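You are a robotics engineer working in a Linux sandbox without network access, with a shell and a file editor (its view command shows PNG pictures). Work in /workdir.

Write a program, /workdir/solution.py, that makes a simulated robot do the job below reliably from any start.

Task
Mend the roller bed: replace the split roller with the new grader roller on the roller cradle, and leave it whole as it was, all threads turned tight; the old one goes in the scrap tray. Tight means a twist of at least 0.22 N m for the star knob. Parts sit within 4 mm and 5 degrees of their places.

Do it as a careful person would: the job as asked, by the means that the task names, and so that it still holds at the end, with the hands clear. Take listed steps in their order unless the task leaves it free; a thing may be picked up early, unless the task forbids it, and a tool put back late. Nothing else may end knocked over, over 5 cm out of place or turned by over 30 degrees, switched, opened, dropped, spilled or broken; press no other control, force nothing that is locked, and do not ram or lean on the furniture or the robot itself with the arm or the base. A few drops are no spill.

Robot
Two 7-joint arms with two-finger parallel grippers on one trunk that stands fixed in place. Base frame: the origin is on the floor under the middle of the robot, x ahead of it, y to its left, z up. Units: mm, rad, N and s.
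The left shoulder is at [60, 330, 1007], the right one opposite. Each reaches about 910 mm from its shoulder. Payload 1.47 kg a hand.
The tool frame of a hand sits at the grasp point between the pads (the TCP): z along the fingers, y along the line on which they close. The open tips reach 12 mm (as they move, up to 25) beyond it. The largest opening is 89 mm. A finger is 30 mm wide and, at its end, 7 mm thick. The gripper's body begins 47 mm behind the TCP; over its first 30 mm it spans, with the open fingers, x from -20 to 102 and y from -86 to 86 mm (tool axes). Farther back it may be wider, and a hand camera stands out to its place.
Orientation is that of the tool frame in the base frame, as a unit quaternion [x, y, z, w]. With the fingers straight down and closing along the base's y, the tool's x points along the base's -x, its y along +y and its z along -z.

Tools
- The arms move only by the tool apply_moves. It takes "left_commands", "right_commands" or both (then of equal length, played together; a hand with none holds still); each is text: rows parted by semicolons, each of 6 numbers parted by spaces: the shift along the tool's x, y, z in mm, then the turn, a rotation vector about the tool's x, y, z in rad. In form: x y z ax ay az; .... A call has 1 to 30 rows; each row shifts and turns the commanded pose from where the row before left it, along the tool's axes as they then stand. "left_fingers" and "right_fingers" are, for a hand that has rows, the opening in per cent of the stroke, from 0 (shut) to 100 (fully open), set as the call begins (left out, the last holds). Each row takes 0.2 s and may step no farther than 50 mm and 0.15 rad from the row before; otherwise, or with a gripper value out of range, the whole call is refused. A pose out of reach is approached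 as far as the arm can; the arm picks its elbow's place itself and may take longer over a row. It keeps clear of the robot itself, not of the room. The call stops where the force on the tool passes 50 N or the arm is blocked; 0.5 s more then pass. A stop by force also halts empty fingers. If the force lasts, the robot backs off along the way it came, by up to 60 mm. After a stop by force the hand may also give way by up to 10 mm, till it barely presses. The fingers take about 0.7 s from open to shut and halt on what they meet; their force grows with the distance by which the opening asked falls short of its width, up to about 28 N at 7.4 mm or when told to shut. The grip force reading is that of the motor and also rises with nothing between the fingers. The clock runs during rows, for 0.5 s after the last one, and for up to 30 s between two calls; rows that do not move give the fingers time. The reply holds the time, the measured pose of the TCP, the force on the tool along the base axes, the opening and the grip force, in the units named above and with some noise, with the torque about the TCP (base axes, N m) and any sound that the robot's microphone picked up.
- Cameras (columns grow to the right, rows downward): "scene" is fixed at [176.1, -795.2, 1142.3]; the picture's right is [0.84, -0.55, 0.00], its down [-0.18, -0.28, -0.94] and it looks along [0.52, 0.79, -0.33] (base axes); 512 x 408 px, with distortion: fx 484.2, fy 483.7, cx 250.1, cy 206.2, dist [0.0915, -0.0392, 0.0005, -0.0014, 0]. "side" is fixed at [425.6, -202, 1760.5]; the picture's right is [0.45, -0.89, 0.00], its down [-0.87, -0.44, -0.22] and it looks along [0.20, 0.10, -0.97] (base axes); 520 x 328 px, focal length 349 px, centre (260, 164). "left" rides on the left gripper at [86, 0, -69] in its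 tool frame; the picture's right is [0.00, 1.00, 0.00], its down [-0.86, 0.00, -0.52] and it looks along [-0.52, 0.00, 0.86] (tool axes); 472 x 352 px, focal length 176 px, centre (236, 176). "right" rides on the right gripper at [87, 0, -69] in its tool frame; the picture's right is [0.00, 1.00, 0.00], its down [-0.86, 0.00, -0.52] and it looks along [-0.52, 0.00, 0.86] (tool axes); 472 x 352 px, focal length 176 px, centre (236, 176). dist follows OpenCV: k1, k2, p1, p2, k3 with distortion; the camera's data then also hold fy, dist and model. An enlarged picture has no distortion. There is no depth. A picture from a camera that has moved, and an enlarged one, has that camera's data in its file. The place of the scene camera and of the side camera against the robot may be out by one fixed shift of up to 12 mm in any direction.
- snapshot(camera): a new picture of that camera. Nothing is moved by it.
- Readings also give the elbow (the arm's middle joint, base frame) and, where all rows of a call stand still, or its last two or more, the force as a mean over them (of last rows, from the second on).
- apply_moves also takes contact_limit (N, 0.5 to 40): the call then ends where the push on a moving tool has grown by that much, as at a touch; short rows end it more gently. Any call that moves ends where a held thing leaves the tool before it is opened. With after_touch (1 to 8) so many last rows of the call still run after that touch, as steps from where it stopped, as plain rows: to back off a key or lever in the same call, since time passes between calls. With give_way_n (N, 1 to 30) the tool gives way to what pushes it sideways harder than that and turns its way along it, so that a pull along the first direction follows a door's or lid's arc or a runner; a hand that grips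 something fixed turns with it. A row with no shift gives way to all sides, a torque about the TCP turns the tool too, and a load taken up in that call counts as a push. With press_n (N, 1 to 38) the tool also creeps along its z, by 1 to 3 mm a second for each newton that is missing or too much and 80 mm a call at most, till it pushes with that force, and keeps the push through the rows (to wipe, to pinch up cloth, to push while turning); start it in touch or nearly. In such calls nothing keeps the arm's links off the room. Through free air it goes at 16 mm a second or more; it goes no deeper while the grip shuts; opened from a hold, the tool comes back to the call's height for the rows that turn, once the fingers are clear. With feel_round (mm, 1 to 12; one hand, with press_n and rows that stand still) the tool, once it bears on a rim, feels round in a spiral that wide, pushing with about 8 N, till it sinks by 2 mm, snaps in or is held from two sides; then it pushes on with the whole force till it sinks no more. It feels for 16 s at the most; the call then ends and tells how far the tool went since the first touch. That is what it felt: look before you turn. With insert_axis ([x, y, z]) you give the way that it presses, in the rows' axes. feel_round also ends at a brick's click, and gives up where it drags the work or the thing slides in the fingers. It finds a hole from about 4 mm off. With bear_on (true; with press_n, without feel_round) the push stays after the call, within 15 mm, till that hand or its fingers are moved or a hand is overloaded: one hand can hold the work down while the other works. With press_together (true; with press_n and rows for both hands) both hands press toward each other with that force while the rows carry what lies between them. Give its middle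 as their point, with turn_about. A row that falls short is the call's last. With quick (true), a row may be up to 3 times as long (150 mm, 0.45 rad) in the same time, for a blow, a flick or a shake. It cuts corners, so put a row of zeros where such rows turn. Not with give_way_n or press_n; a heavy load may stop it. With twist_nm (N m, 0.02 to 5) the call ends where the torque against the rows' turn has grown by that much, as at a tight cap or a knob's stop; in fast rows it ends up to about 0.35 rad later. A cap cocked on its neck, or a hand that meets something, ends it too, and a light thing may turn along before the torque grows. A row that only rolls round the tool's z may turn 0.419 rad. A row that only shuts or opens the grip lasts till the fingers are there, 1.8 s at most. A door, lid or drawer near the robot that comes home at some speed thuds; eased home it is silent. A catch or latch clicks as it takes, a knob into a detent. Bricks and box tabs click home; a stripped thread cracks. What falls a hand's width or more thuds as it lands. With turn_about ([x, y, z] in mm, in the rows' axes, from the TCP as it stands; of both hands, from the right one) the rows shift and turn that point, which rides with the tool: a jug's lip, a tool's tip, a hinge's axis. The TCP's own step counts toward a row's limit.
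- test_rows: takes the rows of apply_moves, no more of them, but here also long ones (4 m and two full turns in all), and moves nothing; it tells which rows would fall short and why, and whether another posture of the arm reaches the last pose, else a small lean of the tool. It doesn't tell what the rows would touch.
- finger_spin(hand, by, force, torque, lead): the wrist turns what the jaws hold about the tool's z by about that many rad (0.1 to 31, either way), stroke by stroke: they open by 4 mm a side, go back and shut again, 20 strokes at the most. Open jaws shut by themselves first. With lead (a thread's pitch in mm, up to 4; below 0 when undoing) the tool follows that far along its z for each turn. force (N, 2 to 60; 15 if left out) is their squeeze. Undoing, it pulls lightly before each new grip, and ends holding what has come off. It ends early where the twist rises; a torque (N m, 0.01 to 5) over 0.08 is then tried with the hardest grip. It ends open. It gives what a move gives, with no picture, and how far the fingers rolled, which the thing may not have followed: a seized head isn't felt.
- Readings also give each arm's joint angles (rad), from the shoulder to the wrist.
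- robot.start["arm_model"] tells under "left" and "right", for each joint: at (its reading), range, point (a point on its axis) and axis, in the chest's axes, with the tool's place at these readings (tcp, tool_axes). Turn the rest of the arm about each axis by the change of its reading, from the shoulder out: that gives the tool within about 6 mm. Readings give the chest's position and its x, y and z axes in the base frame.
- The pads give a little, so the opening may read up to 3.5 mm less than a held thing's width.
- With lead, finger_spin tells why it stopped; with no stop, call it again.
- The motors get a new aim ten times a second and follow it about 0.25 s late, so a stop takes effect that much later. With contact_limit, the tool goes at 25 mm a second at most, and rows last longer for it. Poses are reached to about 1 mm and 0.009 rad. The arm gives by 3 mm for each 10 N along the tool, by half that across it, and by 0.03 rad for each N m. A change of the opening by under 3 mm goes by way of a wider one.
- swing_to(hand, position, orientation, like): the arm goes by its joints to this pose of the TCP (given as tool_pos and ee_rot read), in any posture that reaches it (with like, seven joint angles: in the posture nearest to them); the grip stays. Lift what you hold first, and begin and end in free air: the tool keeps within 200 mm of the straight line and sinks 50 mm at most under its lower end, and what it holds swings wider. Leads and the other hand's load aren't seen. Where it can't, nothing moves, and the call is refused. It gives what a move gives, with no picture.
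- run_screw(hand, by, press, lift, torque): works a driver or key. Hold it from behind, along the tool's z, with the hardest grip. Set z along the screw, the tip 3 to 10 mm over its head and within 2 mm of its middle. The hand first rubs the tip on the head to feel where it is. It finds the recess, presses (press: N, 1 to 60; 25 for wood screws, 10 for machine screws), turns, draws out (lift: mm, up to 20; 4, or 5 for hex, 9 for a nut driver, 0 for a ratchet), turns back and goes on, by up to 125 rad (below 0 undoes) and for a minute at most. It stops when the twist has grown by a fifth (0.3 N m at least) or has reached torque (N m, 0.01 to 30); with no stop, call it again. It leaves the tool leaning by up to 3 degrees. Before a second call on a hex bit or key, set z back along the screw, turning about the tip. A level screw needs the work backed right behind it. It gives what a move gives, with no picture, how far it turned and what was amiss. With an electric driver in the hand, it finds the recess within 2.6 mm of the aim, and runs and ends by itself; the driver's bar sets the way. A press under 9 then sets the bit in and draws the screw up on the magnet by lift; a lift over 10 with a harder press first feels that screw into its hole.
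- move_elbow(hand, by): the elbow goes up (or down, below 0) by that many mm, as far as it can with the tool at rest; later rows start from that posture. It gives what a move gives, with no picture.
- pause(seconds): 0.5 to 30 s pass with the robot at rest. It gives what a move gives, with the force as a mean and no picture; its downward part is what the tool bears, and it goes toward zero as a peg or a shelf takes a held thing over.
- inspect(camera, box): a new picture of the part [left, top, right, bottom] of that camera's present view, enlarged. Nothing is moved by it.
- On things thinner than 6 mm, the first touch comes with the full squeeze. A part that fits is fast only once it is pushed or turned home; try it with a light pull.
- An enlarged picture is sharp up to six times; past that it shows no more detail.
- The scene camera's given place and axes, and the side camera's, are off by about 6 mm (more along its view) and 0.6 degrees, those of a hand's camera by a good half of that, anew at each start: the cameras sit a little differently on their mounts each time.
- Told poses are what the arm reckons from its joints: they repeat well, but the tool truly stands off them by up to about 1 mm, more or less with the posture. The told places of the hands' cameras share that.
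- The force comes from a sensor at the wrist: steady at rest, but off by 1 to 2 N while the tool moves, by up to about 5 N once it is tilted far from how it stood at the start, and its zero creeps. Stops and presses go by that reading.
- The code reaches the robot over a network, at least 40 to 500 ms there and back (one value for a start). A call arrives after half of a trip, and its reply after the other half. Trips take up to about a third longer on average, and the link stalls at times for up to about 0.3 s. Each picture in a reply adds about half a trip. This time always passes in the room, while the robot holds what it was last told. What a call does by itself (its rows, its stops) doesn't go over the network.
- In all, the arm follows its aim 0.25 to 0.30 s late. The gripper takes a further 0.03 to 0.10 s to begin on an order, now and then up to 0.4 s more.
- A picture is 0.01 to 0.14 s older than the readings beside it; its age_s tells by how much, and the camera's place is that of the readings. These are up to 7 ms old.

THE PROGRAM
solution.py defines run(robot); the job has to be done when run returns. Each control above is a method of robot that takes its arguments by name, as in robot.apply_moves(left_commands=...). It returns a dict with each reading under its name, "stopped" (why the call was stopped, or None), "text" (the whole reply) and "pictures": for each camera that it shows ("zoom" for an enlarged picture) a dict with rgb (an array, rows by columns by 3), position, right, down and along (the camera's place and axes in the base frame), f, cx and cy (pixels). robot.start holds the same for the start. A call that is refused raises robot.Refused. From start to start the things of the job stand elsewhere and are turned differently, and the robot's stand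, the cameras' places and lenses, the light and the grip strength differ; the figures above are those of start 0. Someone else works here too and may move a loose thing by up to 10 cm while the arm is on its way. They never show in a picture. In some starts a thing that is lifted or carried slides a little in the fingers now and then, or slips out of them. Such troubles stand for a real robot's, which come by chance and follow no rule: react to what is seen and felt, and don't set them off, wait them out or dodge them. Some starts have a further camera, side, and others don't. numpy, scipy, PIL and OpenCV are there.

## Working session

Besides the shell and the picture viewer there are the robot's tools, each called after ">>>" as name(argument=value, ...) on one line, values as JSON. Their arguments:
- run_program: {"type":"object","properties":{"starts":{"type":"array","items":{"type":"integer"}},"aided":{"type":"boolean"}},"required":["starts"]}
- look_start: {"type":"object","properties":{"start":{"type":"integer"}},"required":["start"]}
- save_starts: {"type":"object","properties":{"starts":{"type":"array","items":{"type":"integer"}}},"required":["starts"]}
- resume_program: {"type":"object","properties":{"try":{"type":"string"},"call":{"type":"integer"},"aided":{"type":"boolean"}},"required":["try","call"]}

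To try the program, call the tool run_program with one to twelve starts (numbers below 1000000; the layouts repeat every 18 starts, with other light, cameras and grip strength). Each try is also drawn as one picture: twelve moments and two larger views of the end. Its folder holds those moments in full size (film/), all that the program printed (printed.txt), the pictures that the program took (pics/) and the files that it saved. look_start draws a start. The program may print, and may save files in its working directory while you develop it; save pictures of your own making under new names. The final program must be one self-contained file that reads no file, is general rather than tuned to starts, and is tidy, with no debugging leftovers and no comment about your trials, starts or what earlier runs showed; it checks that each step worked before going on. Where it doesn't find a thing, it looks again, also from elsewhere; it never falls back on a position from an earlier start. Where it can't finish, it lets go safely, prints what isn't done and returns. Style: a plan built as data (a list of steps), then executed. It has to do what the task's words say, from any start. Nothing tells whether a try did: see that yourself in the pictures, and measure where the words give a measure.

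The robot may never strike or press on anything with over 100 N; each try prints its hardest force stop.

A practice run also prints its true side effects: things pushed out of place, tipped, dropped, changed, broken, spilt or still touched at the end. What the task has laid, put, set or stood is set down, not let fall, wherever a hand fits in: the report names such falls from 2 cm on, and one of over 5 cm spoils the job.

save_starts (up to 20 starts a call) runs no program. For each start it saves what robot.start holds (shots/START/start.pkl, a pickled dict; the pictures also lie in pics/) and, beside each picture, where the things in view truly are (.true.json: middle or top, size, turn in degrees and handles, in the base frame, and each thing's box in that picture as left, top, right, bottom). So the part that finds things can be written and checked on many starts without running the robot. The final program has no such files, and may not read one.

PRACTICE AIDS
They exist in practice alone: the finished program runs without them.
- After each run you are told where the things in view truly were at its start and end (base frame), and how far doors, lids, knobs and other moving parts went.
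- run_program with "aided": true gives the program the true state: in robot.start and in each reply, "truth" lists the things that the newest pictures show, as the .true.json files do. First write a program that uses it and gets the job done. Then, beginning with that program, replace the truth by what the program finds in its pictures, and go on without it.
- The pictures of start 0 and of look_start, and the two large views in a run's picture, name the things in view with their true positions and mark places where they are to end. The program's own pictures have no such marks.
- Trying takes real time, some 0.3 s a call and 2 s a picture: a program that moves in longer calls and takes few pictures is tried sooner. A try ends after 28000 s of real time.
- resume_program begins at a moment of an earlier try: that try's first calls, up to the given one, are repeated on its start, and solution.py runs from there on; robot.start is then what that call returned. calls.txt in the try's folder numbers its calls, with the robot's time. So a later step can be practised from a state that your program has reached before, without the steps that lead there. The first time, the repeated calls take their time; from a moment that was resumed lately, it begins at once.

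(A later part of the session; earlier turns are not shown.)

```bash
cd /workdir; cat src/geo.py src/parts.py src/see.py
```

```text
import math
from itertools import product

import cv2
import numpy as np
from scipy.spatial import ConvexHull
from scipy.spatial.transform import Rotation

DEG = math.pi / 180


class Setback(Exception):
    """One attempt went wrong; the step looks again and starts over."""


class NotDone(Exception):
    """A step cannot be finished."""


# ---------------------------------------------------------------- poses (4 x 4, mm and rad)

def shift(x=0.0, y=0.0, z=0.0):
    pose = np.eye(4)
    pose[:3, 3] = x, y, z
    return pose


def turn(x=0.0, y=0.0, z=0.0):
    pose = np.eye(4)
    pose[:3, :3] = Rotation.from_rotvec([x, y, z]).as_matrix()
    return pose


def apply(pose, points):
    return np.asarray(points, float) @ pose[:3, :3].T + pose[:3, 3]


def inverse(pose):
    return np.linalg.inv(pose)


def wrap(angle):
    return (angle + math.pi) % (2 * math.pi) - math.pi


def heading(pose):
    return math.atan2(pose[1, 0], pose[0, 0])


def difference(a, b):
    """The shift and the rotation vector that lead from pose a to pose b, in a's axes."""
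    step = inverse(a) @ b
    return np.r_[step[:3, 3], Rotation.from_matrix(step[:3, :3]).as_rotvec()]


def distance(a, b):
    return np.linalg.norm(a[:3, 3] - b[:3, 3])


def separation(a, b):
    """How far two poses are apart, a turn counting at 100 mm from its axis."""
    step = difference(a, b)
    return max(np.linalg.norm(step[:3]), 100 * np.linalg.norm(step[3:]))


def attitude(yaw=0.0, lean=0.0, roll=0.0):
    """Fingers down, the camera's side towards yaw and raised by lean."""
    return turn(z=yaw) @ turn(x=roll) @ turn(y=-lean) @ turn(x=math.pi)


def angles(pose):
    """Yaw, lean and roll of a tool pose."""
    yaw, roll, pitch = Rotation.from_matrix((pose @ turn(x=math.pi))[:3, :3]).as_euler('ZXY')
    return np.array([yaw, -pitch, roll])


def about(point, pose):
    """The motion pose, carried out about a point."""
    return shift(*point) @ pose @ shift(*-np.asarray(point, float))


def levelled(pose):
    return shift(*pose[:3, 3]) @ turn(z=heading(pose))


def at_height(pose, z):
    return shift(z=z - pose[2, 3]) @ pose


# ---------------------------------------------------------------- the arms

STROKE = 88.8           # the gripper's largest opening
WRIST = 246.8, 76.0     # the wrist's centre: behind the TCP, and beside the tool's axis
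REACH = 646.0           # from the shoulder to the wrist's centre, at the most


class Arm:
    """One arm with its gripper; every move is reckoned from the measured pose."""

    def __init__(self, robot, side):
        self.robot, self.side = robot, side
        self.sign = 1 if side == 'left' else -1
        self.shoulder = np.add(robot.start['chest position'], robot.start['arm_model'][side]['point'][0])
        self.rest = shift(520, self.sign * 560, 1010) @ attitude(self.sign * 0.45)
        self.error = np.zeros(3)        # what the told place of the tool lacks
        self.note(robot.start)

    def note(self, reply):
        def reading(name):
            return np.array(reply[f'{self.side}_{name}'], float)
        self.pose = shift(*(reading('tool_pos') + self.error))
        self.pose[:3, :3] = Rotation.from_quat(reading('ee_rot')).as_matrix()
        self.force, self.moment = reading('force'), reading('moment')
        self.opening, self.joints = float(reading('opening')), reading('joint angles')
        return reply['stopped']

    def correct(self, error):
        self.error, self.pose = self.error + error, shift(*error) @ self.pose

    def bearing(self, pose):
        """The direction from the shoulder to a pose."""
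        return math.atan2(pose[1, 3] - self.shoulder[1], pose[0, 3] - self.shoulder[0])

    def aside(self, pose):
        """How far the hand points away from the arm's bearing."""
        return wrap(angles(pose)[0] - self.bearing(pose))

    def spare(self, pose):
        """How much reach is left with the tool at this pose (below 0: out of reach)."""
        axis = pose[:3, 2]
        way = pose[:3, 3] - WRIST[0] * axis - self.shoulder
        along = way @ axis
        if abs(self.aside(pose)) > 155 * DEG:
            return -1.0
        return REACH - math.hypot(along, np.linalg.norm(way - along * axis) - WRIST[1])

    def within_reach(self, pose):
        """The pose, drawn in towards the shoulder if it lies beyond the reach."""
        bearing, excess = self.bearing(pose), max(0.0, -self.spare(pose))
        return shift(-excess * math.cos(bearing), -excess * math.sin(bearing)) @ pose

    def follow(self, poses=(), opening=None, wait=0, **options):
        """Run the tool through poses and let it settle; gives why it was stopped, or None."""
        path = [self.pose] * (1 + wait) + list(poses)
        rows = [' '.join(f'{v:.5f}' for v in difference(a, b)) for a, b in zip(path, path[1:] + path[-1:])]
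        if opening is not None:
            options[f'{self.side}_fingers'] = float(np.clip(100 * opening / STROKE, 0, 100))
        for first in range(0, len(rows), 30):
            options[f'{self.side}_commands'] = ';'.join(rows[first:first + 30])
            stopped = self.note(self.robot.apply_moves(**options))
            if stopped:
                return stopped
        return None

    def line(self, goal, step=45.0):
        """Poses from here to a goal; the wrist turns the way that keeps it off its end stops."""
        start = self.pose
        first, last = (np.r_[self.bearing(pose) + self.aside(pose), angles(pose)[1:]] for pose in (start, goal))
        count = math.ceil(max(distance(start, goal) / step, np.linalg.norm(last - first) / 0.13, 1))
        return [shift(*(start + (goal - start) * t)[:3, 3]) @ attitude(*(first + (last - first) * t))
                for t in np.arange(1, count + 1) / count]

    def move(self, goal, step=45.0, **options):
        return self.follow(self.line(goal, step), **options)

    def nudge(self, x=0.0, y=0.0, z=0.0, step=45.0, **options):
        return self.move(shift(x, y, z) @ self.pose, step, **options)

    def off(self, goal):
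        return separation(self.pose, goal)

    def settle(self, goal):
        """Take out what error is left at a pose in free air."""
        for _ in range(3):
            if self.off(goal) < 0.9:
                break
            self.move(goal)
        if self.off(goal) > 3:
            raise Setback(f'the {self.side} hand fell {self.off(goal):.0f} mm short')

    def swivel(self, centre, angle, rise=0.0, step=0.14, **options):
        """Turn the hand about the upright line through centre."""
        count = math.ceil(abs(angle) / step)
        return self.follow([shift(z=rise * t) @ about(centre, turn(z=angle * t)) @ self.pose
                            for t in np.arange(1, count + 1) / count], **options)

    def swing(self, goal):
        """Go through free air to a pose, ending with the elbow up."""
        like = [-self.sign * self.bearing(goal), 0.4, 0.0, 1.6, 0.0, 1.3, self.sign * self.aside(goal)]
        try:
            self.note(self.robot.swing_to(hand=self.side, position=goal[:3, 3].tolist(), like=like,
                                          orientation=Rotation.from_matrix(goal[:3, :3]).as_quat().tolist()))
        except self.robot.Refused:
            self.move(goal)


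# ---------------------------------------------------------------- shapes: lists of (colour, convex pieces)

WALL = 78.0                             # the bed's walls, either side of its middle
PLATE = 90.0, 144.0, 6.0                # the extent of its base plate
SLOTS = (-90.0, -30.0, 30.0, 90.0)      # the rollers' places along the walls
AXLE = 45.0                             # a roller's height above the table, in the bed or on the cradle
TRAY_FLOOR = 4.0
BOARD = 90.0, 70.0, 10.0                # the extent of the cradle's board
NEST = 41.0                             # its two places for a roller, either side of its middle
PITCH = 1.25                            # of the studs
THREAD = 7.5                            # how far a knob rises before it comes off
PROFILE = ((0, 14.1), (10, 14.5), (20, 15.9), (30, 18.3), (38, 21.0), (46, 23.4), (52, 25.3), (54.5, 25.4),
           (57.8, 24.2))                # a roller's radius, from its middle outwards


def block(x, y, z):
    """The corners of a box, given as its extents along x, y and z."""
    return np.array([(a, b, c) for a in x for b in y for c in z], float)


def drum(*rings, x=0.0, y=0.0):
    """An upright round piece, given as rings of (radius, z)."""
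    angle = np.linspace(0, 2 * math.pi, 32, endpoint=False)
    return np.vstack([np.c_[x + r * np.cos(angle), y + r * np.sin(angle), 0 * angle + z] for r, z in rings])


def placed(pose, shape):
    return [(colour, [apply(pose, piece) for piece in pieces]) for colour, pieces in shape]


def merged(shape):
    """The shape with all pieces of one colour in one group."""
    groups = {}
    for colour, pieces in shape:
        groups.setdefault(colour, []).extend(pieces)
    return list(groups.items())


def roller_shape(colour):
    rings = [(r, -s) for s, r in PROFILE[:0:-1]] + [(r, s) for s, r in PROFILE]
    return placed(turn(y=math.pi / 2), [(colour, [drum(*pair) for pair in zip(rings, rings[1:])])])


def knob_shape():
    def bevelled(radius, **middle):
        return drum((radius - 1.5, -1.3), (radius, 0.7), (radius, 10.5), (radius - 1.5, 12.5), **middle)
    lobes = [bevelled(5.8, x=12 * math.cos(a), y=12 * math.sin(a)) for a in np.arange(7) * 2 * math.pi / 7]
    return [('black', lobes + [bevelled(15.75), drum((10.3, -12.5), (10.3, 0))])]


def hand_shape(opening):
    """What hides the view: the fingers with their links, and the gripper's body."""
    half, tip = opening / 2, 25 - 13 * (opening / STROKE) ** 3
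    pieces = [block((-40, 24), (-45, 45), (-80, -46))]
    for side in (-1, 1):
        pieces.append(block((-16, 16), (side * (half - 0.5), side * (half + 12)), (-40, tip)))
        pieces.append(np.vstack([block((-16, 17), (side * (half + 5), side * (half + 17)), (tip - 39,)),
                                 block((-16, 17), (side * (half + 5), side * 75), (-56,))]))
    return [('dark', pieces)]


OPEN_FINGERS = [('dark', [block((-x, x), (side * 44.4, side * y), (-30, tip))
                          for side in (-1, 1) for x, y, tip in ((14.6, 52, 10.5), (12, 55.4, -5.7))])]
BED_FRAME = [('red', [block((-90, 90), (-144, 144), (0, 6))]
              + [block((x - 8, x + 8), (-122, 122), (6, 50)) for x in (-WALL, WALL)])]


# ---------------------------------------------------------------- the parts

TIP = 23.5      # how far the nearly shut fingers reach beyond the TCP


def box_points(half):
    """Points all over a box."""
    axes = [np.linspace(-h, h, 2 + int(h // 12)) for h in half]
    return np.stack(np.meshgrid(*axes), -1).reshape(-1, 3)


def hand_points(opening):
    """Points on the outside of the gripper, its camera and the wrist, in the tool frame."""
    half = opening / 2
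    rings = [(15, half, TIP), (15, half + 8, TIP), (15, half + 9, 14), (15, half + 11, 5), (15, half + 11, -10),
             (15, half + 16, -20), (18, half + 30, -35), (20, half + 42, -47), (30, 70, -62), (40, 75, -80),
             (45, 75, -140), (60, 75, -200), (75, 75, -270)]
    points = [(a * x, b * y, z) for x, y, z in rings for a in (-1, -0.5, 0, 0.5, 1) for b in (-1, 1)]
    points += [(x, y, z) for x, z in ((-20, -47), (-40, -80), (40, -80), (-45, -140), (-60, -200)) for y in (-35, 0, 35)]
    points += [(x, y, z) for x in (65, 102) for y in (-22, 22) for z in (-47, -95)]
    return np.array(points, float)


class Part:
    """A loose thing. Its frame lies in its middle, with x along its length and z up."""
    half = ()           # half its size
    shape = ()
    tone = 'pale'       # things of one tone cannot be told apart where they overlap in a picture
    yaws = np.arange(0, 180, 6) * DEG   # at which it is looked for
    levels = range(10, 91, 10)          # the heights above the table at which it is looked for
    slopes = ()                         # in degrees, at which it is looked for besides level
    freedom = (12, 12, 12, 0.3, 0.3, 0.3)   # how far a fit may move it from there
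    faintest = 0.35     # the least share of its outline that must show for it to be believed
    spins = (0.0,)      # the turns from which a fit of its shape begins
    play = ()           # the spread of its pose between the shut fingers
    width = 0.0         # between the shut fingers
    gap = 0.0           # the opening with which the fingers go round it
    lift = 0.0          # how far it goes straight up to come clear of its seat
    leans = ()          # of the hand that may hold it
    aim = 0.0           # the height on it at which the fingers point
    offsets = (0,)      # where along its length it may be picked up after a fall
    ends = ()           # where it may be taken to be slid along the table
    depths = ()         # how far the fingers then go beyond their aim, the best first
    turns = ()          # the turns of its frame that bring two opposite sides to y
    slack = (0,)        # how far the fingers may close askew to them, leaving it to the part to give way
    room = 45.0         # that it should have round it on the table
    headings = (0, math.pi / 2)     # with which it may be laid on the table
    rests = (0,)        # the tilts about y with which it lies still on the table, the best first

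    def __init__(self, name, seat=None, seated=False):
        self.name, self.seat, self.seated = name, seat, seated
        self.pose = seat if seated else None
        self.astray = False     # whether it lies tilted, or on top of something
        self.spot = None        # where it lies while it is off
        self.tight = False      # whether it was felt to be screwed tight

    def hull(self):
        """What it hides in a picture."""
        return self.shape

    def boxes(self):
        """The room that it takes: (pose, half the size) of each box."""
        return [(self.pose, self.half)]

    def corners(self):
        return np.vstack([piece for _, pieces in self.hull() for piece in pieces])

    def lies(self):
        """The ways in which it may lie, each with the shape that it then shows."""
        return [(np.eye(4), self.shape)]

    def holds(self):
        """Where the fingers can get a hold: the height on it, its width there, and how deep they may go."""
        return [(self.aim, self.width, self.depths)]

    def upright(self, pose):
        return pose[2, 2] > 0.92 and abs(pose[2, 0]) * self.half[0] < 7

    def in_seat(self, pose):
        return (self.seat is not None and self.upright(pose) and distance(pose, self.seat) < 3.5
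                and abs(pose[:3, 0] @ self.seat[:3, 1]) < 0.04)

    def resting(self, tilt):
        """Its pose over a point of the table, when it lies there at a tilt."""
        pose = turn(y=tilt * DEG)
        return shift(z=-apply(pose, self.corners())[:, 2].min()) @ pose

    def grip(self, lean):
        """The tool's pose on it, with the fingers as deep as its support allows."""
< truncated 2 characters >      depth = (self.aim + self.half[2] - 4 - 15 * math.sin(lean)) / math.cos(lean)
        return shift(z=self.aim) @ attitude(0, lean) @ shift(z=depth - TIP)

    def stances(self, pose):
        """The poses that serve as well as this one, each with a cost."""
        return [(0.0, pose @ turn(z=yaw)) for yaw in (0, math.pi)]


class Knob(Part):
    half, width, gap, lift, leans, aim = (18.0, 18.0, 12.5), 35.6, 46.0, 20.0, (0, 15, 20, 25, 30, 35), 6.0
    shape, yaws, spins, play = knob_shape(), (0.0,), (0.0, 0.3, 0.6), (5, 0.5, 5, 0.01, 0.08, 0.5)
    turns, rests = [turn(z=yaw * DEG) for yaw in range(0, 360, 15)], (0, 60, -60, 88, -88, 180)
    depths, headings, slack, faintest, room, tone = (12, 7, 3), (0,), (0, 12, 24), 0.22, 30, 'black'

    def lies(self):
        return [(turn(z=yaw * DEG) @ turn(y=tilt * DEG), self.shape) for tilt in (0, 35, 65, 95, 135, 180)
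                for yaw in range(0, 360, 60 if tilt % 180 else 360)]

    def holds(self):
        """By its head, or else by its boss."""
        return super().holds() + [(-9.0, 20.6, (4, 1))]

    def in_seat(self, pose):
        """On its stud, at any height."""
        x, y, z = pose[:3, 3] - self.seat[:3, 3]
        return self.upright(pose) and math.hypot(x, y) < 4 and -4 < z < THREAD + 4

    def stances(self, pose):
        """Any turn about the upright; a tilted knob had best point its head at the robot."""
        poses = [about(pose[:3, 3], turn(z=yaw * DEG)) @ pose for yaw in range(0, 360, 20)]
        return [(20 * (stance[0, 2] + math.hypot(*stance[:2, 2])), stance) for stance in poses]


class Bar(Part):
    half, width, gap, lift, leans = (125.0, 8.0, 10.0), 16.0, 22.5, 35.0, (0, 30, 35, 40)
    shape = [('silver', [block((-124.8, 124.8), (-7.8, 7.8), (10,))]),
             ('hole', [drum((radius, 10), x=x) for x, radius in ((-114, 3.45), (0, 4.5), (114, 3.45))])]
    flank = [('silver', [block((-124.8, 124.8), (8,), (-9.8, 9.8))])]
    play, offsets, depths = (3, 0.5, 3, 0.003, 0.015, 0.005), (0, -20, 20, -40, 40, -60, 60), (6, 2, -2)
    slopes, ends = (-24, -16, -8, 8, 16, 24), (-80, 80, -100, 100, -115, 115, -124, 124, -131, 131)
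    turns = [turn(x=roll * DEG) @ turn(z=yaw * DEG) for roll in range(0, 360, 90) for yaw in (0, 180)]

    def hull(self):
        return [('silver', [box_points(self.half)])]

    def lies(self):
        return super().lies() + [(turn(x=math.pi / 2), self.flank)]

    def grip(self, lean):
        """Leaning fingers keep their lowest edge in the middle, between the rollers' ends."""
        return shift(z=-6) @ attitude(0, lean) @ shift(15, 0, -TIP) if lean else super().grip(lean)

    def stances(self, pose):
        """The pins leave the bar play enough to come off and go on slightly rolled."""
        rolls = (0, -1.5, 1.5, -3, 3, -4, 4, -5, 5, -6, 6)
        return [(12 * abs(roll), pose @ turn(z=yaw) @ about((0, 0, -10), turn(x=roll * DEG)))
                for roll in rolls for yaw in (0, math.pi)]


class Roller(Part):
    half, width, gap, lift, leans = (88.0, 25.0, 25.0), 29.4, 42.0, 25.0, (0, 10, 15, 20, 25, 30, 35, 40)
    shape, levels, play = roller_shape('blue'), range(25, 106, 10), (3, 0.5, 3, 0.003, 0.03, 0.005)
    turns = [turn(x=roll * DEG) @ turn(z=yaw * DEG) for roll in range(-45, 46, 15) for yaw in (0, 180)]
    depths, slopes, freedom, tone = (18, 12, 7), (-26, -13, 13, 26), (12, 12, 12, 0, 0.3, 0.3), 'blue'

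    def boxes(self):
        """Its axle; the body is reckoned from its profile."""
        return [(self.pose, (68, 9, 9)), (self.pose, (88, 4, 4))]


class SplitRoller(Roller):
    shape, tone = roller_shape('grey'), 'pale'


class Tray(Part):
    half, levels, freedom, tone = (110.0, 55.0, 20.0), (20,), (12, 12, 0, 0, 0, 0.3), 'yellow'
    shape = [('yellow', [np.vstack([drum((8.5, z), x=x, y=side * y)
                                    for x in (-100, 100) for side in (-1, 1) for y, z in ((44.5, -20), (46.5, 17.5))])])]

    def boxes(self):
        """Its floor and its walls, these taken as thicker than a finger."""
        boxes = [((x, 0, 0), (4.5, 55, 20)) for x in (-105.5, 105.5)] + [((0, 0, -20), (110, 55, TRAY_FLOOR))]
        boxes += [((0, y, 0), (110, 4.5, 20)) for y in (-50.5, 50.5)]
        return [(self.pose @ shift(*middle), half) for middle, half in boxes]


# ---------------------------------------------------------------- pictures

TABLE_COLOUR = np.array([215.0, 192.0, 155.0])      # pictures are balanced to make the table look like this


def ramp(value, low, high):
    return np.clip((value - low) / (high - low), 0, 1)


def likeness(rgb, colour):
    """How much pixels look like a colour, from 0 to 1."""
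    red, green, blue = np.moveaxis(rgb, -1, 0) + 6
    warm, rosy, light = (red - blue) / (red + blue), (red - green) / (red + green), (red + green + blue) / 580
    neutral = ramp(warm, 0.14, 0.04) * ramp(warm, -0.25, -0.15) * ramp(rosy, -0.12, -0.07)
    return {
        'blue': lambda: ramp(warm, -0.12, -0.35),
        'red': lambda: ramp(rosy, 0.09, 0.2) * ramp(blue / green, 0.7, 0.85),
        'yellow': lambda: ramp(warm, 0.26, 0.42) * ramp(rosy, -0.02, 0.04) * ramp(blue / green, 0.7, 0.58),
        'table': lambda: ramp(abs(warm - 0.17), 0.12, 0.08) * ramp(abs(rosy - 0.055), 0.06, 0.04) * ramp(light, 0.4, 0.6),
        'wood': lambda: ramp(warm, 0.2, 0.24) * ramp(blue / green, 0.88, 0.8),
        'silver': lambda: neutral * ramp(light, 0.2, 0.8),
        'hole': lambda: 1 - neutral * ramp(light, 0.2, 0.8),
        'grey': lambda: neutral * ramp(light, 0.15, 0.3) * ramp(light, 1.05, 0.85),
        'black': lambda: ramp(light + 2 * abs(warm), 0.87, 0.6) * ramp(abs(rosy), 0.16, 0.08),
        'dark': lambda: ramp(light, 0.9, 0.35) * ramp(abs(warm), 0.35, 0.2) * ramp(abs(rosy), 0.2, 0.1),
    }[colour]()


def paint(size, hulls):
    """A mask of the convex hulls of some sets of pixels."""
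    mask = np.zeros(size, np.uint8)
    for pixels in hulls:
        cv2.fillConvexPoly(mask, cv2.convexHull(np.round(16 * pixels).astype(np.int32)), 1, shift=4)
    return mask


def sample(image, pixels):
    return cv2.remap(image, pixels.astype(np.float32), None, cv2.INTER_LINEAR)


class View:
    """A picture from a hand's camera."""

    def __init__(self, picture, arm, gain, mount):
        self.side, self.tool, self.camera = arm.side, arm.pose, arm.pose @ mount
        self.rgb = (picture['rgb'] * gain).astype(np.float32)
        self.f, self.centre = picture['f'], np.array([picture['cx'], picture['cy']]) - 0.5
        self.hand = placed(arm.pose, hand_shape(arm.opening))

    def project(self, points):
        """The pixels of points that are given in the camera's frame."""
        return self.centre + self.f * points[..., :2] / np.maximum(points[..., 2:], 5.0)

    def clear(self, hidden=()):
        """The pixels in which neither the hand nor a further shape is in the way."""
        shape = placed(inverse(self.camera), self.hand + list(hidden))
        return 1 - paint(self.rgb.shape[:2], [self.project(piece) for _, pieces in shape for piece in pieces])

    def plan(self, colour, points, clear):
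        """Whether the picture shows a colour at some points: from -0.5 to 0.5, and 0 where it cannot tell."""
        pixels = self.project(apply(inverse(self.camera), points))
        return (likeness(sample(self.rgb, pixels), colour) - 0.5) * sample(clear, pixels)

    def outline(self, pieces):
        """Points along the outline of convex pieces, with the outward normals in the picture."""
        corners, points, normals = [self.project(piece) for piece in pieces], [], []
        for piece, pixels in zip(pieces, corners):
            start = cv2.convexHull(pixels.astype(np.float32), returnPoints=False)[:, 0]
            end = np.roll(start, -1)
            side = pixels[end] - pixels[start]
            length = np.linalg.norm(side, axis=1) + 1e-9
            walk = np.interp(np.arange(0, length.sum() - 1e-6, 2.5), np.r_[0, np.cumsum(length)], np.arange(len(start) + 1))
            index, share = walk.astype(int), walk[:, None] % 1
            first, last = piece[start[index]], piece[end[index]]
            share = share * first[:, 2:] / (share * first[:, 2:] + (1 - share) * last[:, 2:])
            points.append(first + share * (last - first))
            normals.append(side[index, ::-1] * (1, -1) / length[index, None])
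        points, normals = np.vstack(points), np.vstack(normals)
        pixels = self.project(points)
        keep = np.all((pixels > 0) & (pixels < self.rgb.shape[1::-1]), axis=1)
        if keep.any():
            keep[keep] = sample(paint(self.rgb.shape[:2], corners), (pixels + 1.6 * normals)[None, keep])[0] == 0
        return points[keep], normals[keep]

    def edges(self, colour, pieces, pose, reach, clear):
        """For each visible point of an outline (pose: in the camera's frame), the colour's edge nearby.

        Gives rows of: the point, its normal, the edge's pixel and how sure the edge is."""
        points, normals = self.outline([apply(pose, piece) for piece in pieces])
        if not len(points):
            return np.zeros((0, 8))
        offsets = np.arange(-reach - 2.5, reach + 2.6, 0.5)
        pixels, middle = self.project(points), len(offsets) // 2
        lines = pixels[:, None] + offsets[:, None] * normals[:, None]
        rgb, free = sample(self.rgb, lines), sample(clear, lines)
        like, slope = likeness(rgb, colour), np.linalg.norm(rgb[:, 2:] - rgb[:, :-2], axis=-1)
        before, here, after = slope[:, 3:-5], slope[:, 4:-4], slope[:, 5:-3]
        sure = ramp(like[:, 1:-9] - like[:, 9:-1], 0, 0.6) * ramp(here, 3, 15) * free[:, :-10] * free[:, 10:]
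        sure *= (here >= before) & (here > after)
        pick = np.arange(len(points)), np.argmax(sure * np.sqrt(here) / (1 + (offsets[5:-5] / reach) ** 2), axis=1)
        peak = 0.25 * (before - after)[pick] / np.minimum((before + after - 2 * here)[pick], -1e-6)
        found = pixels + (offsets[5:-5][pick[1]] + np.clip(peak, -0.25, 0.25))[:, None] * normals
        rows = np.c_[apply(inverse(pose), points), normals, found, sure[pick]]
        return rows[free[:, middle - 5] & free[:, middle + 5] > 0]

    def misfit(self, edges, pose):
        """How many pixels an outline at this pose lies off its edges."""
        return np.sum((self.project(apply(pose, edges[:, :3])) - edges[:, 5:7]) * edges[:, 3:5], axis=1)


def support(sights, shape, pose):
    """The share of a shape's outline that the (view, clear) pairs bear out; a glimpse counts for little."""
    shares = []
    for colour, pieces in shape:
        agreed = []
        for view, clear in sights:
            seen = inverse(view.camera) @ pose
            edges = view.edges(colour, pieces, seen, 2.5, clear)
            agreed.extend(edges[:, 7] * np.exp(-(view.misfit(edges, seen) / 1.3) ** 2))
        shares.append(sum(agreed) / (len(agreed) + (3 if colour == 'hole' else 12)))
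    return float(np.prod(shares) ** (1 / len(shares)))


def small(step):
    """A pose from a shift and a rotation vector."""
    return shift(*step[:3]) @ turn(*step[3:])


def adjust(targets, place, spread, reaches):
    """The step that lays outlines on the pictures' edges, each number kept near 0 according to its spread.

    The targets are (view, shape, clear); place(step) gives their poses in their cameras' frames."""
    spread = np.asarray(spread, float)
    x = np.zeros(len(spread))
    for reach in reaches:
        groups = [[view.edges(*group, pose, reach, clear) for group in shape]
                  for (view, shape, clear), pose in zip(targets, place(x * spread))]
        edges = [np.vstack(rows) for rows in groups]
        sure = np.concatenate([part[:, 7] / math.sqrt(1 + len(part) / 10) for rows in groups for part in rows])

        def misfit(x):
            return np.concatenate([target[0].misfit(rows, pose)
                                   for target, rows, pose in zip(targets, edges, place(x * spread))])
        slopes = np.column_stack([(misfit(x + 0.01 * unit) - misfit(x)) / 0.01 for unit in np.eye(len(x))])
        base = misfit(x) - slopes @ x
        for scale in np.geomspace(reach, reach / 4, 8):
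            weighted = 4 * slopes.T * sure / (1 + ((base + slopes @ x) / scale) ** 2) ** 2
            x = np.linalg.solve(weighted @ slopes + np.eye(len(x)), -weighted @ base)
    return x * spread


def refine(sights, shape, pose, spread, reaches=(8, 5, 2.5, 2.5)):
    """A pose fitted to some (view, clear) pairs, and how well they bear it out: (support, pose)."""
    seen = [inverse(view.camera) @ pose for view, _ in sights]
    pose = pose @ small(adjust([(view, shape, clear) for view, clear in sights],
                               lambda step: np.array(seen) @ small(step), spread, reaches))
    return support(sights, shape, pose), pose


def best(fits):
    return max(fits, key=lambda fit: fit[0], default=(0.0, None))


def lattice(x, y, cell):
    """A grid over a plane, given as its extents along x and y."""
    return np.stack(np.meshgrid(np.arange(*x, cell), np.arange(*y, cell), 0.0, indexing='ij'), -1)[:, :, 0]


def ground(cell):
    """A grid over the floor in front of the robot."""
    return lattice((300, 1100), (-800, 800), cell)


def candidates(sights, shape, frame, grid, yaws, region=True):
    """Where on a frame's plane the (view, clear) pairs show a shape's colours: [(score, pose)], best first."""
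    shape, cell = merged(shape), grid[1, 0, 0] - grid[0, 0, 0]
    plans = [sum(view.plan(colour, apply(frame @ shift(z=np.vstack(pieces)[:, 2].mean()), grid), clear)
                 for view, clear in sights) for colour, pieces in shape]
    radius = int(max(np.linalg.norm(np.vstack(pieces)[:, :2], axis=1).max() for _, pieces in shape) / cell) + 5
    scores = np.zeros((len(yaws), *grid.shape[:2]), np.float32)
    for score, yaw in zip(scores, yaws):
        for plan, (_, pieces) in zip(plans, placed(turn(z=yaw), shape)):
            inside = paint((2 * radius + 1,) * 2, [radius + piece[:, 1::-1] / cell for piece in pieces])
            border = cv2.dilate(inside, np.ones((5, 5), np.uint8)) - inside
            score += cv2.filter2D(plan.astype(np.float32), -1, inside / inside.sum() - border / border.sum())
    peaks, found = scores.max(axis=0) * region, []
    for _ in range(3):
        row, column = np.unravel_index(np.argmax(peaks), peaks.shape)
        pose = frame @ shift(*grid[row, column]) @ turn(z=yaws[np.argmax(scores[:, row, column])])
        found.append((float(peaks[row, column]), pose))
        cv2.circle(peaks, (int(column), int(row)), int(14 / cell), -1, -1)
    return found


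def distinct(found, count):
    """The poses of the best few candidates that lie apart."""
    poses = []
    for score, pose in sorted(found, key=lambda entry: -entry[0]):
        if score > 0.15 and len(poses) < count and all(distance(pose, other) > 22 for other in poses):
            poses.append(pose)
    return poses
```

```bash
cd /workdir; cat src/eyes.py src/bench.py
```

```text
# ---------------------------------------------------------------- seeing

class Eyes:
    """Finds the bed and the parts in the pictures of the hands' cameras."""

    def __init__(self, robot, bench):
        self.robot, self.bench = robot, bench
        self.gains, self.mounts = {}, {}

    def look(self, arm):
        arm.note(self.robot.pause(seconds=0.5))
        picture = self.robot.snapshot(camera=arm.side)['pictures'][arm.side]
        if arm.side not in self.mounts:
            told = shift(*picture['position'])
            told[:3, :3] = Rotation.from_matrix(np.c_[picture['right'], picture['down'], picture['along']]).as_matrix()
            self.mounts[arm.side] = inverse(arm.pose) @ told
        if arm.side not in self.gains:
            table = picture['rgb'][likeness(picture['rgb'].astype(float), 'table') > 0.5]
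            if len(table) > 5000:
                self.gains[arm.side] = TABLE_COLOUR / np.median(table, axis=0)
        return View(picture, arm, self.gains.get(arm.side, 1.0), self.mounts[arm.side])

    def enlarge(self, arm, view, pose, times):
        """An enlarged picture of the surroundings of a pose."""
        size = np.array(view.rgb.shape[1::-1])
        half = size / (2 * times)
        middle = np.clip(view.project(apply(inverse(view.camera), pose[:3, 3])), half, size - half)
        reply = self.robot.inspect(camera=arm.side, box=[int(value) for value in (*(middle - half), *(middle + half))])
        return View(reply['pictures']['zoom'], arm, self.gains.get(arm.side, 1.0), self.mounts[arm.side])

    # ---- the bed and the table

    @staticmethod
    def whole_bed(slot):
        """The shape of the assembled bed, with the split roller in a slot."""
        shape = []
        for v in SLOTS:
            shape += placed(shift(0, v, AXLE), SplitRoller.shape if v == slot else Roller.shape)
        for u in (-WALL, WALL):
            shape += placed(shift(u, 0, 60) @ turn(z=math.pi / 2), Bar.shape[:1])
            shape += placed(shift(u, 0, 82.5), [('dark', [drum((17, 0), (17, 12.5))])])
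        return merged(shape)

    def find_bed(self, views):
        """Find the bed roughly, at whatever height the table has; tells whether it is there."""
        sights, yaws, found = [(view, view.clear()) for view in views], np.arange(0, 360, 15) * DEG, []
        for height in range(650, 851, 25):
            for slot in SLOTS[:2]:
                score, pose = candidates(sights, self.whole_bed(slot), shift(z=height), ground(6), yaws)[0]
                found.append((score, slot, pose))
        _, slot, pose = max(found, key=lambda entry: entry[0])
        if abs(heading(pose)) > math.pi / 2:
            slot, pose = -slot, pose @ turn(z=math.pi)
        shape = self.whole_bed(slot) + BED_FRAME
        pose = pose @ small(adjust([(view, shape, clear) for view, clear in sights],
                                   lambda step: [inverse(view.camera) @ pose @ small(step) for view in views],
                                   (15, 15, 20, 0, 0, 0.2), (10, 7, 5, 4)))
        self.bench.bed, self.bench.slot = pose, slot
        rollers = self.bench.sound_rollers(np.eye(4))
        return any(refine([sight], rollers, pose, (8, 8, 8, 0, 0, 0.02))[0] > 0.5 for sight in sights)

    def calibrate(self, views):
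        """Fit the bed's place and the cameras' mounts to views of the bed and of the open fingers."""
        bench, sides = self.bench, sorted(self.mounts)
        shape = [group for group in self.whole_bed(bench.slot) if group[0] in ('blue', 'silver')] + BED_FRAME
        targets = [target for view in views for target in
                   ((view, shape, view.clear()), (view, OPEN_FINGERS, np.ones(view.rgb.shape[:2], np.uint8)))]

        def unpack(step):
            return bench.bed @ small(step[:6]), {side: self.mounts[side] @ small(step[6 * k:6 * k + 6])
                                                 for k, side in enumerate(sides, 1)}

        def place(step):
            bed, mounts = unpack(step)
            return [pose for view in views for pose in (inverse(view.tool @ mounts[view.side]) @ bed, inverse(mounts[view.side]))]
        spread = (10, 10, 10, 0, 0, 0.05) + (4, 4, 6, 0.006, 0.006, 0.006) * len(sides)
        bench.bed, self.mounts = unpack(adjust(targets, place, spread, (20, 12, 8, 5, 2.5, 2.5)))
        for view in views:
            view.camera = view.tool @ self.mounts[view.side]
        rollers = bench.sound_rollers(np.eye(4))
        return all(support([(view, view.clear()) for view in views if view.side == side], rollers, bench.bed) > 0.5
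                   for side in sides)

    def find_table(self, views):
        """Find the outline of the table top, and the foot of the leaflet that leans back behind the bed."""
        bench = self.bench
        grid = ground(5) + (0, 0, bench.level)

        def patches(colour):
            mask = np.any([view.plan(colour, grid, view.clear()) > 0.1 for view in views], axis=0)
            mask = cv2.morphologyEx(mask.astype(np.uint8), cv2.MORPH_OPEN, np.ones((5, 5), np.uint8))
            count, labels = cv2.connectedComponents(mask)
            return [grid[labels == label] for label in range(1, count)]
        bench.table = ConvexHull(max(patches('table'), key=len)[:, :2])
        far_back = apply(bench.bed, block((330, 335), (-650, 650), (0,)))
        behind = [patch for patch in patches('silver') if apply(inverse(bench.bed), patch)[:, 0].min() > 140]
        foot = max([patch for patch in behind if len(patch) > 100], key=len, default=far_back)
        bench.leaflet = ConvexHull(np.vstack([foot + way for way in ((-6, 0, -15), (120, 0, 300), (500, 0, -15))]))

    def find_cradle(self, views, roller):
        """Find on which side of the new roller the cradle's board extends."""
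        bench = self.bench

        def wood(cradle):
            points = apply(cradle, box_points(BOARD) * (0.7, 0.9, 0) + (0, 0, BOARD[2]))
            return sum(view.plan('wood', points[None], view.clear()).sum() for view in views)
        bench.cradle = max((at_height(roller.pose, bench.level) @ shift(0, y) for y in (-NEST, NEST)), key=wood)
        SPY.say('cradle', bench.cradle[:3, 3], [wood(at_height(roller.pose, bench.level) @ shift(0, y)) for y in (-NEST, NEST)])

    def register(self, arm, view, held):
        """Take out the error of the arm's own reckoning, from where its camera sees the bed's rollers."""
        bench = self.bench
        hidden = [group for part in bench.parts.values() if part is held or part.seated and not isinstance(part, Roller)
                  for group in placed(part.pose, part.hull())]
        rollers = bench.sound_rollers(np.eye(4))
        share, bed = refine([(view, view.clear(hidden))], rollers, bench.bed, (2, 2, 2, 0, 0, 0.001), (6, 4, 2.5))
        error = (bench.bed - bed)[:3, 3] * (1, 1, 0)
        SPY.say('register', share, (bench.bed - bed)[:3, 3], arm.error)
        if share > 0.3 and np.linalg.norm(arm.error + error) < 4:
            arm.correct(error)

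    # ---- the parts

    def sights(self, views, part, held):
        """Each view with the pixels in which a part may show: neither the hand nor its like is there."""
        bench = self.bench
        hidden = {'blue': bench.sound_rollers(bench.bed),
                  'pale': [('silver', [bench.leaflet.points[bench.leaflet.vertices]])]}.get(part.tone, [])
        for other in bench.parts.values():
            if other is not part and other.pose is not None and (other is held or other.tone == part.tone):
                hidden += placed(other.pose, other.hull())
        return [(view, view.clear(hidden)) for view in views]

    def confirm(self, views, part):
        """Tell whether a part lies level at about the place where it should, and note just where."""
        sights = self.sights(views, part, None)
        share, pose = best(refine(sights, part.shape, levelled(part.pose) @ turn(z=spin), (8, 8, 0.5, 0.01, 0.01, 0.2))
                           for spin in part.spins)
        SPY.say('confirm', part.name, share, pose[:3, 3], heading(pose) / DEG)
        if share > 0.5:
            self.bench.note(part, pose)
        return share > 0.5

    def guesses(self, sights, part):
        """Poses from which to fit a part: where its colour shows, lying level or sloping, and where it was."""
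        bench, shape, grid = self.bench, part.shape[:1], ground(2.5)
        heights, region = [bench.level + level for level in part.levels], bench.in_front(grid + (0, 0, bench.level))
        poses = distinct([entry for z in heights
                          for entry in candidates(sights, shape, shift(z=z), grid, part.yaws, region)], 3)
        grid, yaws = lattice((-230, 230), (-110, 110), 2.5), np.arange(-24, 25, 4) * DEG
        for pose in poses[:2]:
            frames = [at_height(pose, z) @ turn(y=slope * DEG) for z in heights for slope in part.slopes]
            poses += distinct([entry for frame in frames for entry in candidates(sights, shape, frame, grid, yaws)], 2)
        return poses if part.pose is None else poses + [levelled(part.pose)]

    def find(self, views, part, held=None):
        """Look for a part anywhere and in any lie: (how well the pictures bear it out, its pose)."""
        bench, sights = self.bench, self.sights(views, part, held)
        spread = np.multiply(part.freedom, 1 if len(views) > 1 else (1, 1, 0.3, 0.1, 0.1, 1))

        def fit(shape, pose, *reaches):
            share, pose = refine(sights, shape, pose, spread, *reaches)
            return share * bench.credit(part, pose), pose, shape
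        fits = [fit(shape, pose @ lie, (14, 8, 5, 2.5)) for pose in self.guesses(sights, part) for lie, shape in part.lies()]
        share, pose = best(fit(shape, pose @ turn(z=spin))[:2] for spin in part.spins
                           for _, pose, shape in sorted(fits, key=lambda entry: -entry[0])[:6])
        SPY.say('find', part.name, len(views), share, *(() if pose is None else (pose[:3, 3], pose[:3, 2], heading(pose) / DEG)))
        return share, pose

    def grip_on(self, arm, view, part, grip):
        """How the fingers now hold a part that they took with this grip, as far as can be seen."""
        expected, times = view.tool @ inverse(grip), 3 if isinstance(part, Knob) else 1
        if times > 1:
            view = self.enlarge(arm, view, expected, times)
        sights, reaches, fits = [(view, view.clear())], (8 * times, 5 * times, 2.5 * times, 2.5), []
        for drop, pitch, spin in product((0, 5, 11, 17), (0, -8, 8), part.spins):
            guess = shift(z=-drop) @ expected @ turn(y=pitch * DEG) @ turn(z=spin)
            share, pose = refine(sights, part.shape, guess, part.play, reaches)
            slide = inverse(expected) @ pose
            pitch, rise = math.atan2(slide[0, 2], slide[2, 2]), pose[2, 3] - expected[2, 3]
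            doubt = abs(pitch) * part.half[0] / 120 + 0.03 * max(0, rise - 1)
            fits.append((share - doubt, shift(slide[0, 3], 0, slide[2, 3]) @ turn(y=pitch)))
        share, slide = best(fits)
        SPY.say('in hand', part.name, share, slide[:3, 3], math.atan2(slide[0, 2], slide[2, 2]) / DEG)
        return inverse(slide) @ grip if share > 0.38 else grip


# ---------------------------------------------------------------- the room and the choice of grips

class Bench:
    """What is known of the table and the things on it."""

    def __init__(self):
        self.bed = None         # the bed's frame: on the table under its middle, x along the rollers
        self.slot = None        # the split roller's place along the walls
        self.table = None       # the convex hull of the table top
        self.leaflet = None     # the convex hull of the leaflet and of the room behind it
        self.parts = {}
        self.cradle = None      # the cradle's frame: on the table under its middle
        self.blocked = []       # spots where something unseen was felt
        self.failed = []        # (arm, tool pose) of the grips that went wrong since the last good one

    @property
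    def level(self):
        """The height of the table top."""
        return self.bed[2, 3]

    def furnish(self):
        """Enter the parts; those that belong to the bed have their places from it."""
        slot = self.bed @ shift(0, self.slot, AXLE)
        parts = [SplitRoller('split roller', slot, True), Roller('new roller', slot), Tray('scrap tray')]
        for side, u in (('near', -WALL), ('far', WALL)):
            parts.append(Knob(f'{side} knob', self.bed @ shift(u, 0, 82.5), True))
            parts.append(Bar(f'{side} bar', self.bed @ shift(u, 0, 60) @ turn(z=math.pi / 2), True))
        self.parts = {part.name: part for part in parts}

    def sound_rollers(self, bed):
        """The shape of the rollers that stay in the bed."""
        poses = [bed @ shift(0, v, AXLE) for v in SLOTS if v != self.slot]
        return merged([group for pose in poses for group in placed(pose, Roller.shape)])

    # ---- where things lie

    def inside_table(self, points):
        """How far points lie from the table's edge (below 0: beyond it)."""
        return -outside(self.table, points[..., :2])

    def in_front(self, points):
        """Which points lie over the table and not behind the leaflet."""
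        return (self.inside_table(points) > -10) & (outside(self.leaflet, points) > -30)

    def surroundings(self, part, pose):
        """What a part at this pose is set into, the part itself included."""
        if part.in_seat(pose):
            return [part, 'bed'] + [other for other in self.parts.values() if other.seated]
        return [part]

    def in_tray(self, pose):
        tray = self.parts['scrap tray']
        return over(pose, tray.pose, tray.half)

    def height(self, part, pose):
        """How far above the table a part at this pose is."""
        return apply(pose, part.corners())[:, 2].min() - self.level

    def on_posts(self, part, pose):
        """Whether this is the new roller as it lies on its cradle."""
        return (type(part) is Roller and part.upright(pose) and abs(pose[2, 3] - self.level - AXLE) < 6
                and not over(pose, self.bed, PLATE))

    def credit(self, part, pose):
        """How believable a pose is: something must bear the part, and it cannot be inside anything fixed."""
        if part.in_seat(pose) or isinstance(part, Tray):
            return 1.0
        points, height = apply(pose, np.vstack([part.corners(), part.corners() / 2])), self.height(part, pose)
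        if min(height, self.clearance(points, [part] + [other for other in self.parts.values() if not other.seated])) < -5:
            return 0.4
        if height < 5 or self.on_posts(part, pose):
            return 1.0
        return 0.9 if self.clearance(points, [part]) < 5 else 0.6

    def note(self, part, pose):
        """Enter where a part was seen. Level and close to its seat, the table or the cradle, it lies there."""
        height, lying = pose[2, 3] - self.level, part.half[2] + TRAY_FLOOR * self.in_tray(pose)
        part.seated, part.astray = part.in_seat(pose), False
        if part.seated:
            part.pose = at_height(part.seat, pose[2, 3]) if distance(pose, part.seat) > 4 else part.seat
        elif isinstance(part, Tray):
            part.pose = at_height(levelled(pose), self.level + part.half[2])
        elif part.upright(pose) and abs(height - lying) < 5:
            part.pose = at_height(levelled(pose), self.level + lying)
        elif self.on_posts(part, pose):
            part.pose = at_height(levelled(pose), self.level + AXLE)
        else:
            lowest = self.height(part, pose)
            part.pose, part.astray = shift(z=-lowest if lowest < 3 else 0) @ pose, True

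    def clearance(self, points, ignore=(), reserved=()):
        """How far the points stay from all things, the leaflet behind the bed included (below 0: inside)."""
        parts = [part for part in self.parts.values() if part not in ignore and part.pose is not None]
        rollers = [part.pose for part in parts if isinstance(part, Roller)]
        boxes = [box for part in parts for box in part.boxes()] + [(spot, (25, 25, 25)) for spot in self.blocked]
        boxes += [(part.spot, part.half) for part in reserved]
        if self.cradle is not None:
            boxes += [(self.cradle @ shift(x, y), (7, 18, 50)) for x in (-WALL, WALL) for y in (-NEST, NEST)]
            boxes.append((self.cradle, BOARD))
        if 'bed' not in ignore:
            rollers += [self.bed @ shift(0, v, AXLE) for v in SLOTS if v != self.slot]
            boxes += [(self.bed, PLATE)] + [(self.bed @ shift(u, v), half) for u in (-WALL, WALL) for v, half in (
                (0, (8, 122, 50)), (0, (4, 4, 80)), (-114, (3, 3, 66)), (114, (3, 3, 66)))]
        beyond = [np.abs(apply(inverse(pose), points)) - half for pose, half in boxes]
        for x, y, z in (np.abs(apply(inverse(pose), points)).T for pose in rollers):
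            beyond.append(np.c_[np.hypot(y, z) - np.interp(x, *zip(*PROFILE)), x - PROFILE[-1][0]])
        gaps = [np.linalg.norm(np.maximum(way, 0), axis=1) + np.minimum(way.max(axis=1), 0) for way in beyond]
        return np.min(gaps + [outside(self.leaflet, points)])

    # ---- grips

    def strain(self, arm, tool, lift):
        """What speaks against an arm at this pose: reach, a hand that points aside, earlier misses."""
        spare = min(arm.spare(tool), arm.spare(shift(z=lift) @ tool))
        misses = sum(other is arm and separation(tool, missed) < 18 for other, missed in self.failed)
        if spare < 0 or misses > 1:
            return math.inf
        lean, aside = angles(tool)[1], abs(arm.aside(tool)) / DEG
        return aside * (0.1 + 2 * max(0, lean - 42 * DEG)) + 2 * max(0, 15 - spare) + 25 * misses

    def crowding(self, points, ignore, least=1.0):
        """What speaks against a hand among the things, with these points on its outside."""
        room = self.clearance(points, ignore) if points[:, 2].min() > self.level + 1.5 else -math.inf
        return 4 * max(0, 15 - room) if room > least else math.inf

    def stroke(self, arm, knob, grip):
        """How far, either side of its bearing, the hand can turn a knob on its stud."""
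        top = shift(*knob.seat[:3, 3]) @ shift(z=THREAD + knob.lift)
        reached = 0.0
        for half in np.arange(20, 141, 5) * DEG:
            if min(arm.spare(top @ turn(z=arm.bearing(top) + side * half) @ grip) for side in (-1, 1)) < 10:
                break
            reached = half
        return reached

    def stance(self, arm, part, grip, pose):
        """The best way for this arm and grip to have the part at a pose: (cost, the part's pose)."""
        if isinstance(part, Knob) and part.in_seat(pose):
            half = self.stroke(arm, part, grip)
            pose = shift(*pose[:3, 3]) @ turn(z=arm.bearing(pose) + (-half if part.seated else half))
            cost = 140 - half / DEG + self.strain(arm, pose @ grip, 0)
            return (cost, pose) if half > 30 * DEG else (math.inf, None)
        hand, ignore = hand_points(part.gap + 4), self.surroundings(part, pose)
        choices = [(cost + self.strain(arm, stance @ grip, part.lift), stance) for cost, stance in part.stances(pose)]
        return cheapest(choices, lambda stance: self.crowding(apply(stance @ grip, hand), ignore))

    def ways(self, arms, part, *poses):
        """The arms and grips that serve all the poses, best first: (cost, arm, grip)."""
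        found = []
        for arm, lean in product(arms, part.leans):
            grip = part.grip(lean * DEG)
            cost = 0.8 * lean + sum(self.stance(arm, part, grip, pose)[0] for pose in poses)
            if cost < math.inf:
                found.append((cost, arm, grip))
        return sorted(found, key=lambda way: way[0])

    def rescue(self, arms, part, goal, offsets, margin, least):
        """The best way to pick up a part that lies anyhow, so as to lay it down nearer to upright.

        The fingers open by a margin beyond its width, and keep at least some room from other things.
        Gives (arm, the part's pose, grip, its width there), or None."""
        rests, choices = [(abs(tilt), part.resting(tilt)) for tilt in part.rests], []
        for (aim, width, depths), frame, slack in product(part.holds(), part.turns, part.slack):
            pose, hand = part.pose @ frame, hand_points(width + margin)
            yaw, slant = math.atan2(-pose[0, 1], pose[1, 1]), math.asin(np.clip(pose[2, 1], -1, 1))
            roll = slant - math.copysign(slack * DEG, slant)
            if abs(roll) > 47 * DEG or abs(slant) < (slack - 6) * DEG:
                continue
            pose = about(apply(pose, (0, 0, aim)), turn(z=yaw) @ turn(x=roll - slant) @ turn(z=-yaw)) @ pose
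            for lean, offset, side, (rank, depth) in product(
                    (0, -15, 15, -25, 30, 45, 60, 67), offsets, (0, -11, 11), enumerate(depths)):
                tool = shift(*apply(pose, (offset, 0, aim))) @ attitude(yaw, lean * DEG, roll)
                grip = inverse(pose) @ tool @ shift(side, 0, depth - TIP)
                tilts = [tilt for tilt, rest in rests if apply(rest @ grip, hand)[:, 2].min() > 1.7]
                if tilts:
                    cost = 3 * (tilts[0] + slack) + 0.3 * abs(lean) + abs(roll) / DEG + 0.5 * (abs(offset) + abs(side))
                    choices += [(cost + 8 * rank + 20 * (part.width - width), (arm, pose, grip, width)) for arm in arms]
        ignore = self.surroundings(part, part.pose)
        unfit = [arm for arm in arms if not self.ways([arm], part, goal)]

        def extra(way):
            arm, pose, grip, width = way
            strain = self.strain(arm, pose @ grip, part.lift) + 40 * (arm in unfit)
            fingers = apply(pose @ grip, hand_points(width + margin))
            return strain + self.crowding(fingers, ignore, least) if strain < math.inf else strain
        return cheapest(choices, extra)[1]

    # ---- places on the table

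    def way_out(self, part):
        """The short slide along the table that gives a hemmed-in part the most room."""
        body = apply(part.pose, box_points(part.half))

        def room(slide):
            gaps = [self.clearance(body + share * slide, self.surroundings(part, part.pose)) for share in (0.3, 0.6, 1)]
            return min(gaps) + gaps[-1] + min(self.inside_table(body + slide).min() - 10, 0)
        return max((length * np.array([math.cos(way), math.sin(way), 0])
                    for length in (15, 30, 45) for way in np.arange(0, 360, 15) * DEG), key=room)

    def detour(self, part, start, spot):
        """The way to a spot. It counts as longer near the table's edge, and for a knob where it crosses the rollers."""
        way = apply(inverse(self.bed), np.linspace(start[:3, 3], spot[:3, 3], 20))
        crossing = np.all(np.abs(way[:, :2]) < (WALL - 8, 125), axis=1).mean() * isinstance(part, Knob)
        return distance(start, spot) * (1 + 6 * crossing) + 10 * max(0, 85 - self.inside_table(spot[:3, 3]))

    def free_spot(self, arm, part, grip):
        """The nearest free place on the table for the part, as upright as this grip allows."""
        others = [other for other in self.parts.values() if other is not part and other.spot is not None]
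        body, hand = box_points(part.half), hand_points(part.gap + 4)

        def extra(pose):
            points = apply(pose, body)
            room = self.clearance(points, [part], others)
            if room < 20 or self.inside_table(points).min() < 20:
                return math.inf
            wanted = part.room if part.upright(pose) else 70
            return 10 * max(0, wanted - room) + 10 * max(0, self.stance(arm, part, grip, pose)[0] - 20)
        for least, rest in product((1.5, -5), map(part.resting, part.rests)):
            if apply(rest @ grip, hand)[:, 2].min() > least:
                # A tilted part goes near the front edge, where a hand can lean far over to take it again.
                start, farthest = (part.seat, 130) if part.upright(rest) else (part.pose, -26)
                poses = [self.bed @ shift(u, v) @ turn(z=yaw) @ rest for u in range(-130, farthest + 1, 13)
                         for v in range(-624, 625, 12) for yaw in part.headings]
                spot = cheapest([(self.detour(part, start, pose), pose) for pose in poses], extra)[1]
                if spot is not None:
                    return spot
        raise NotDone(f'no free place for the {part.name}')

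    def reserve(self, arms, part):
        """Choose where a seated part will lie while it is off."""
        choices = []
        for arm in arms:
            for cost, _, grip in self.ways([arm], part, part.seat)[:1]:
                spot = self.free_spot(arm, part, grip)
                choices.append((cost + 0.06 * self.detour(part, part.seat, spot), spot))
        if not choices:
            raise NotDone(f'no hand can get at the {part.name}')
        part.spot = min(choices, key=lambda choice: choice[0])[1]


def outside(hull, points):
    """About how far points lie outside a convex hull."""
    return (points @ hull.equations[:, :-1].T + hull.equations[:, -1]).max(axis=-1)


def over(pose, frame, half):
    """Whether a pose lies over a rectangle round a frame."""
    return frame is not None and bool(np.all(np.abs(apply(inverse(frame), pose[:3, 3])[:2]) < half[:2]))


def cheapest(choices, extra):
    """Of (cost, choice) pairs, the one that is cheapest with its extra cost; (inf, None) if none will do."""
    found = math.inf, None
    for cost, choice in sorted(choices, key=lambda pair: pair[0]):
        if cost >= found[0]:
            break
        cost += extra(choice)
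        if cost < found[0]:
            found = cost, choice
    return found
```

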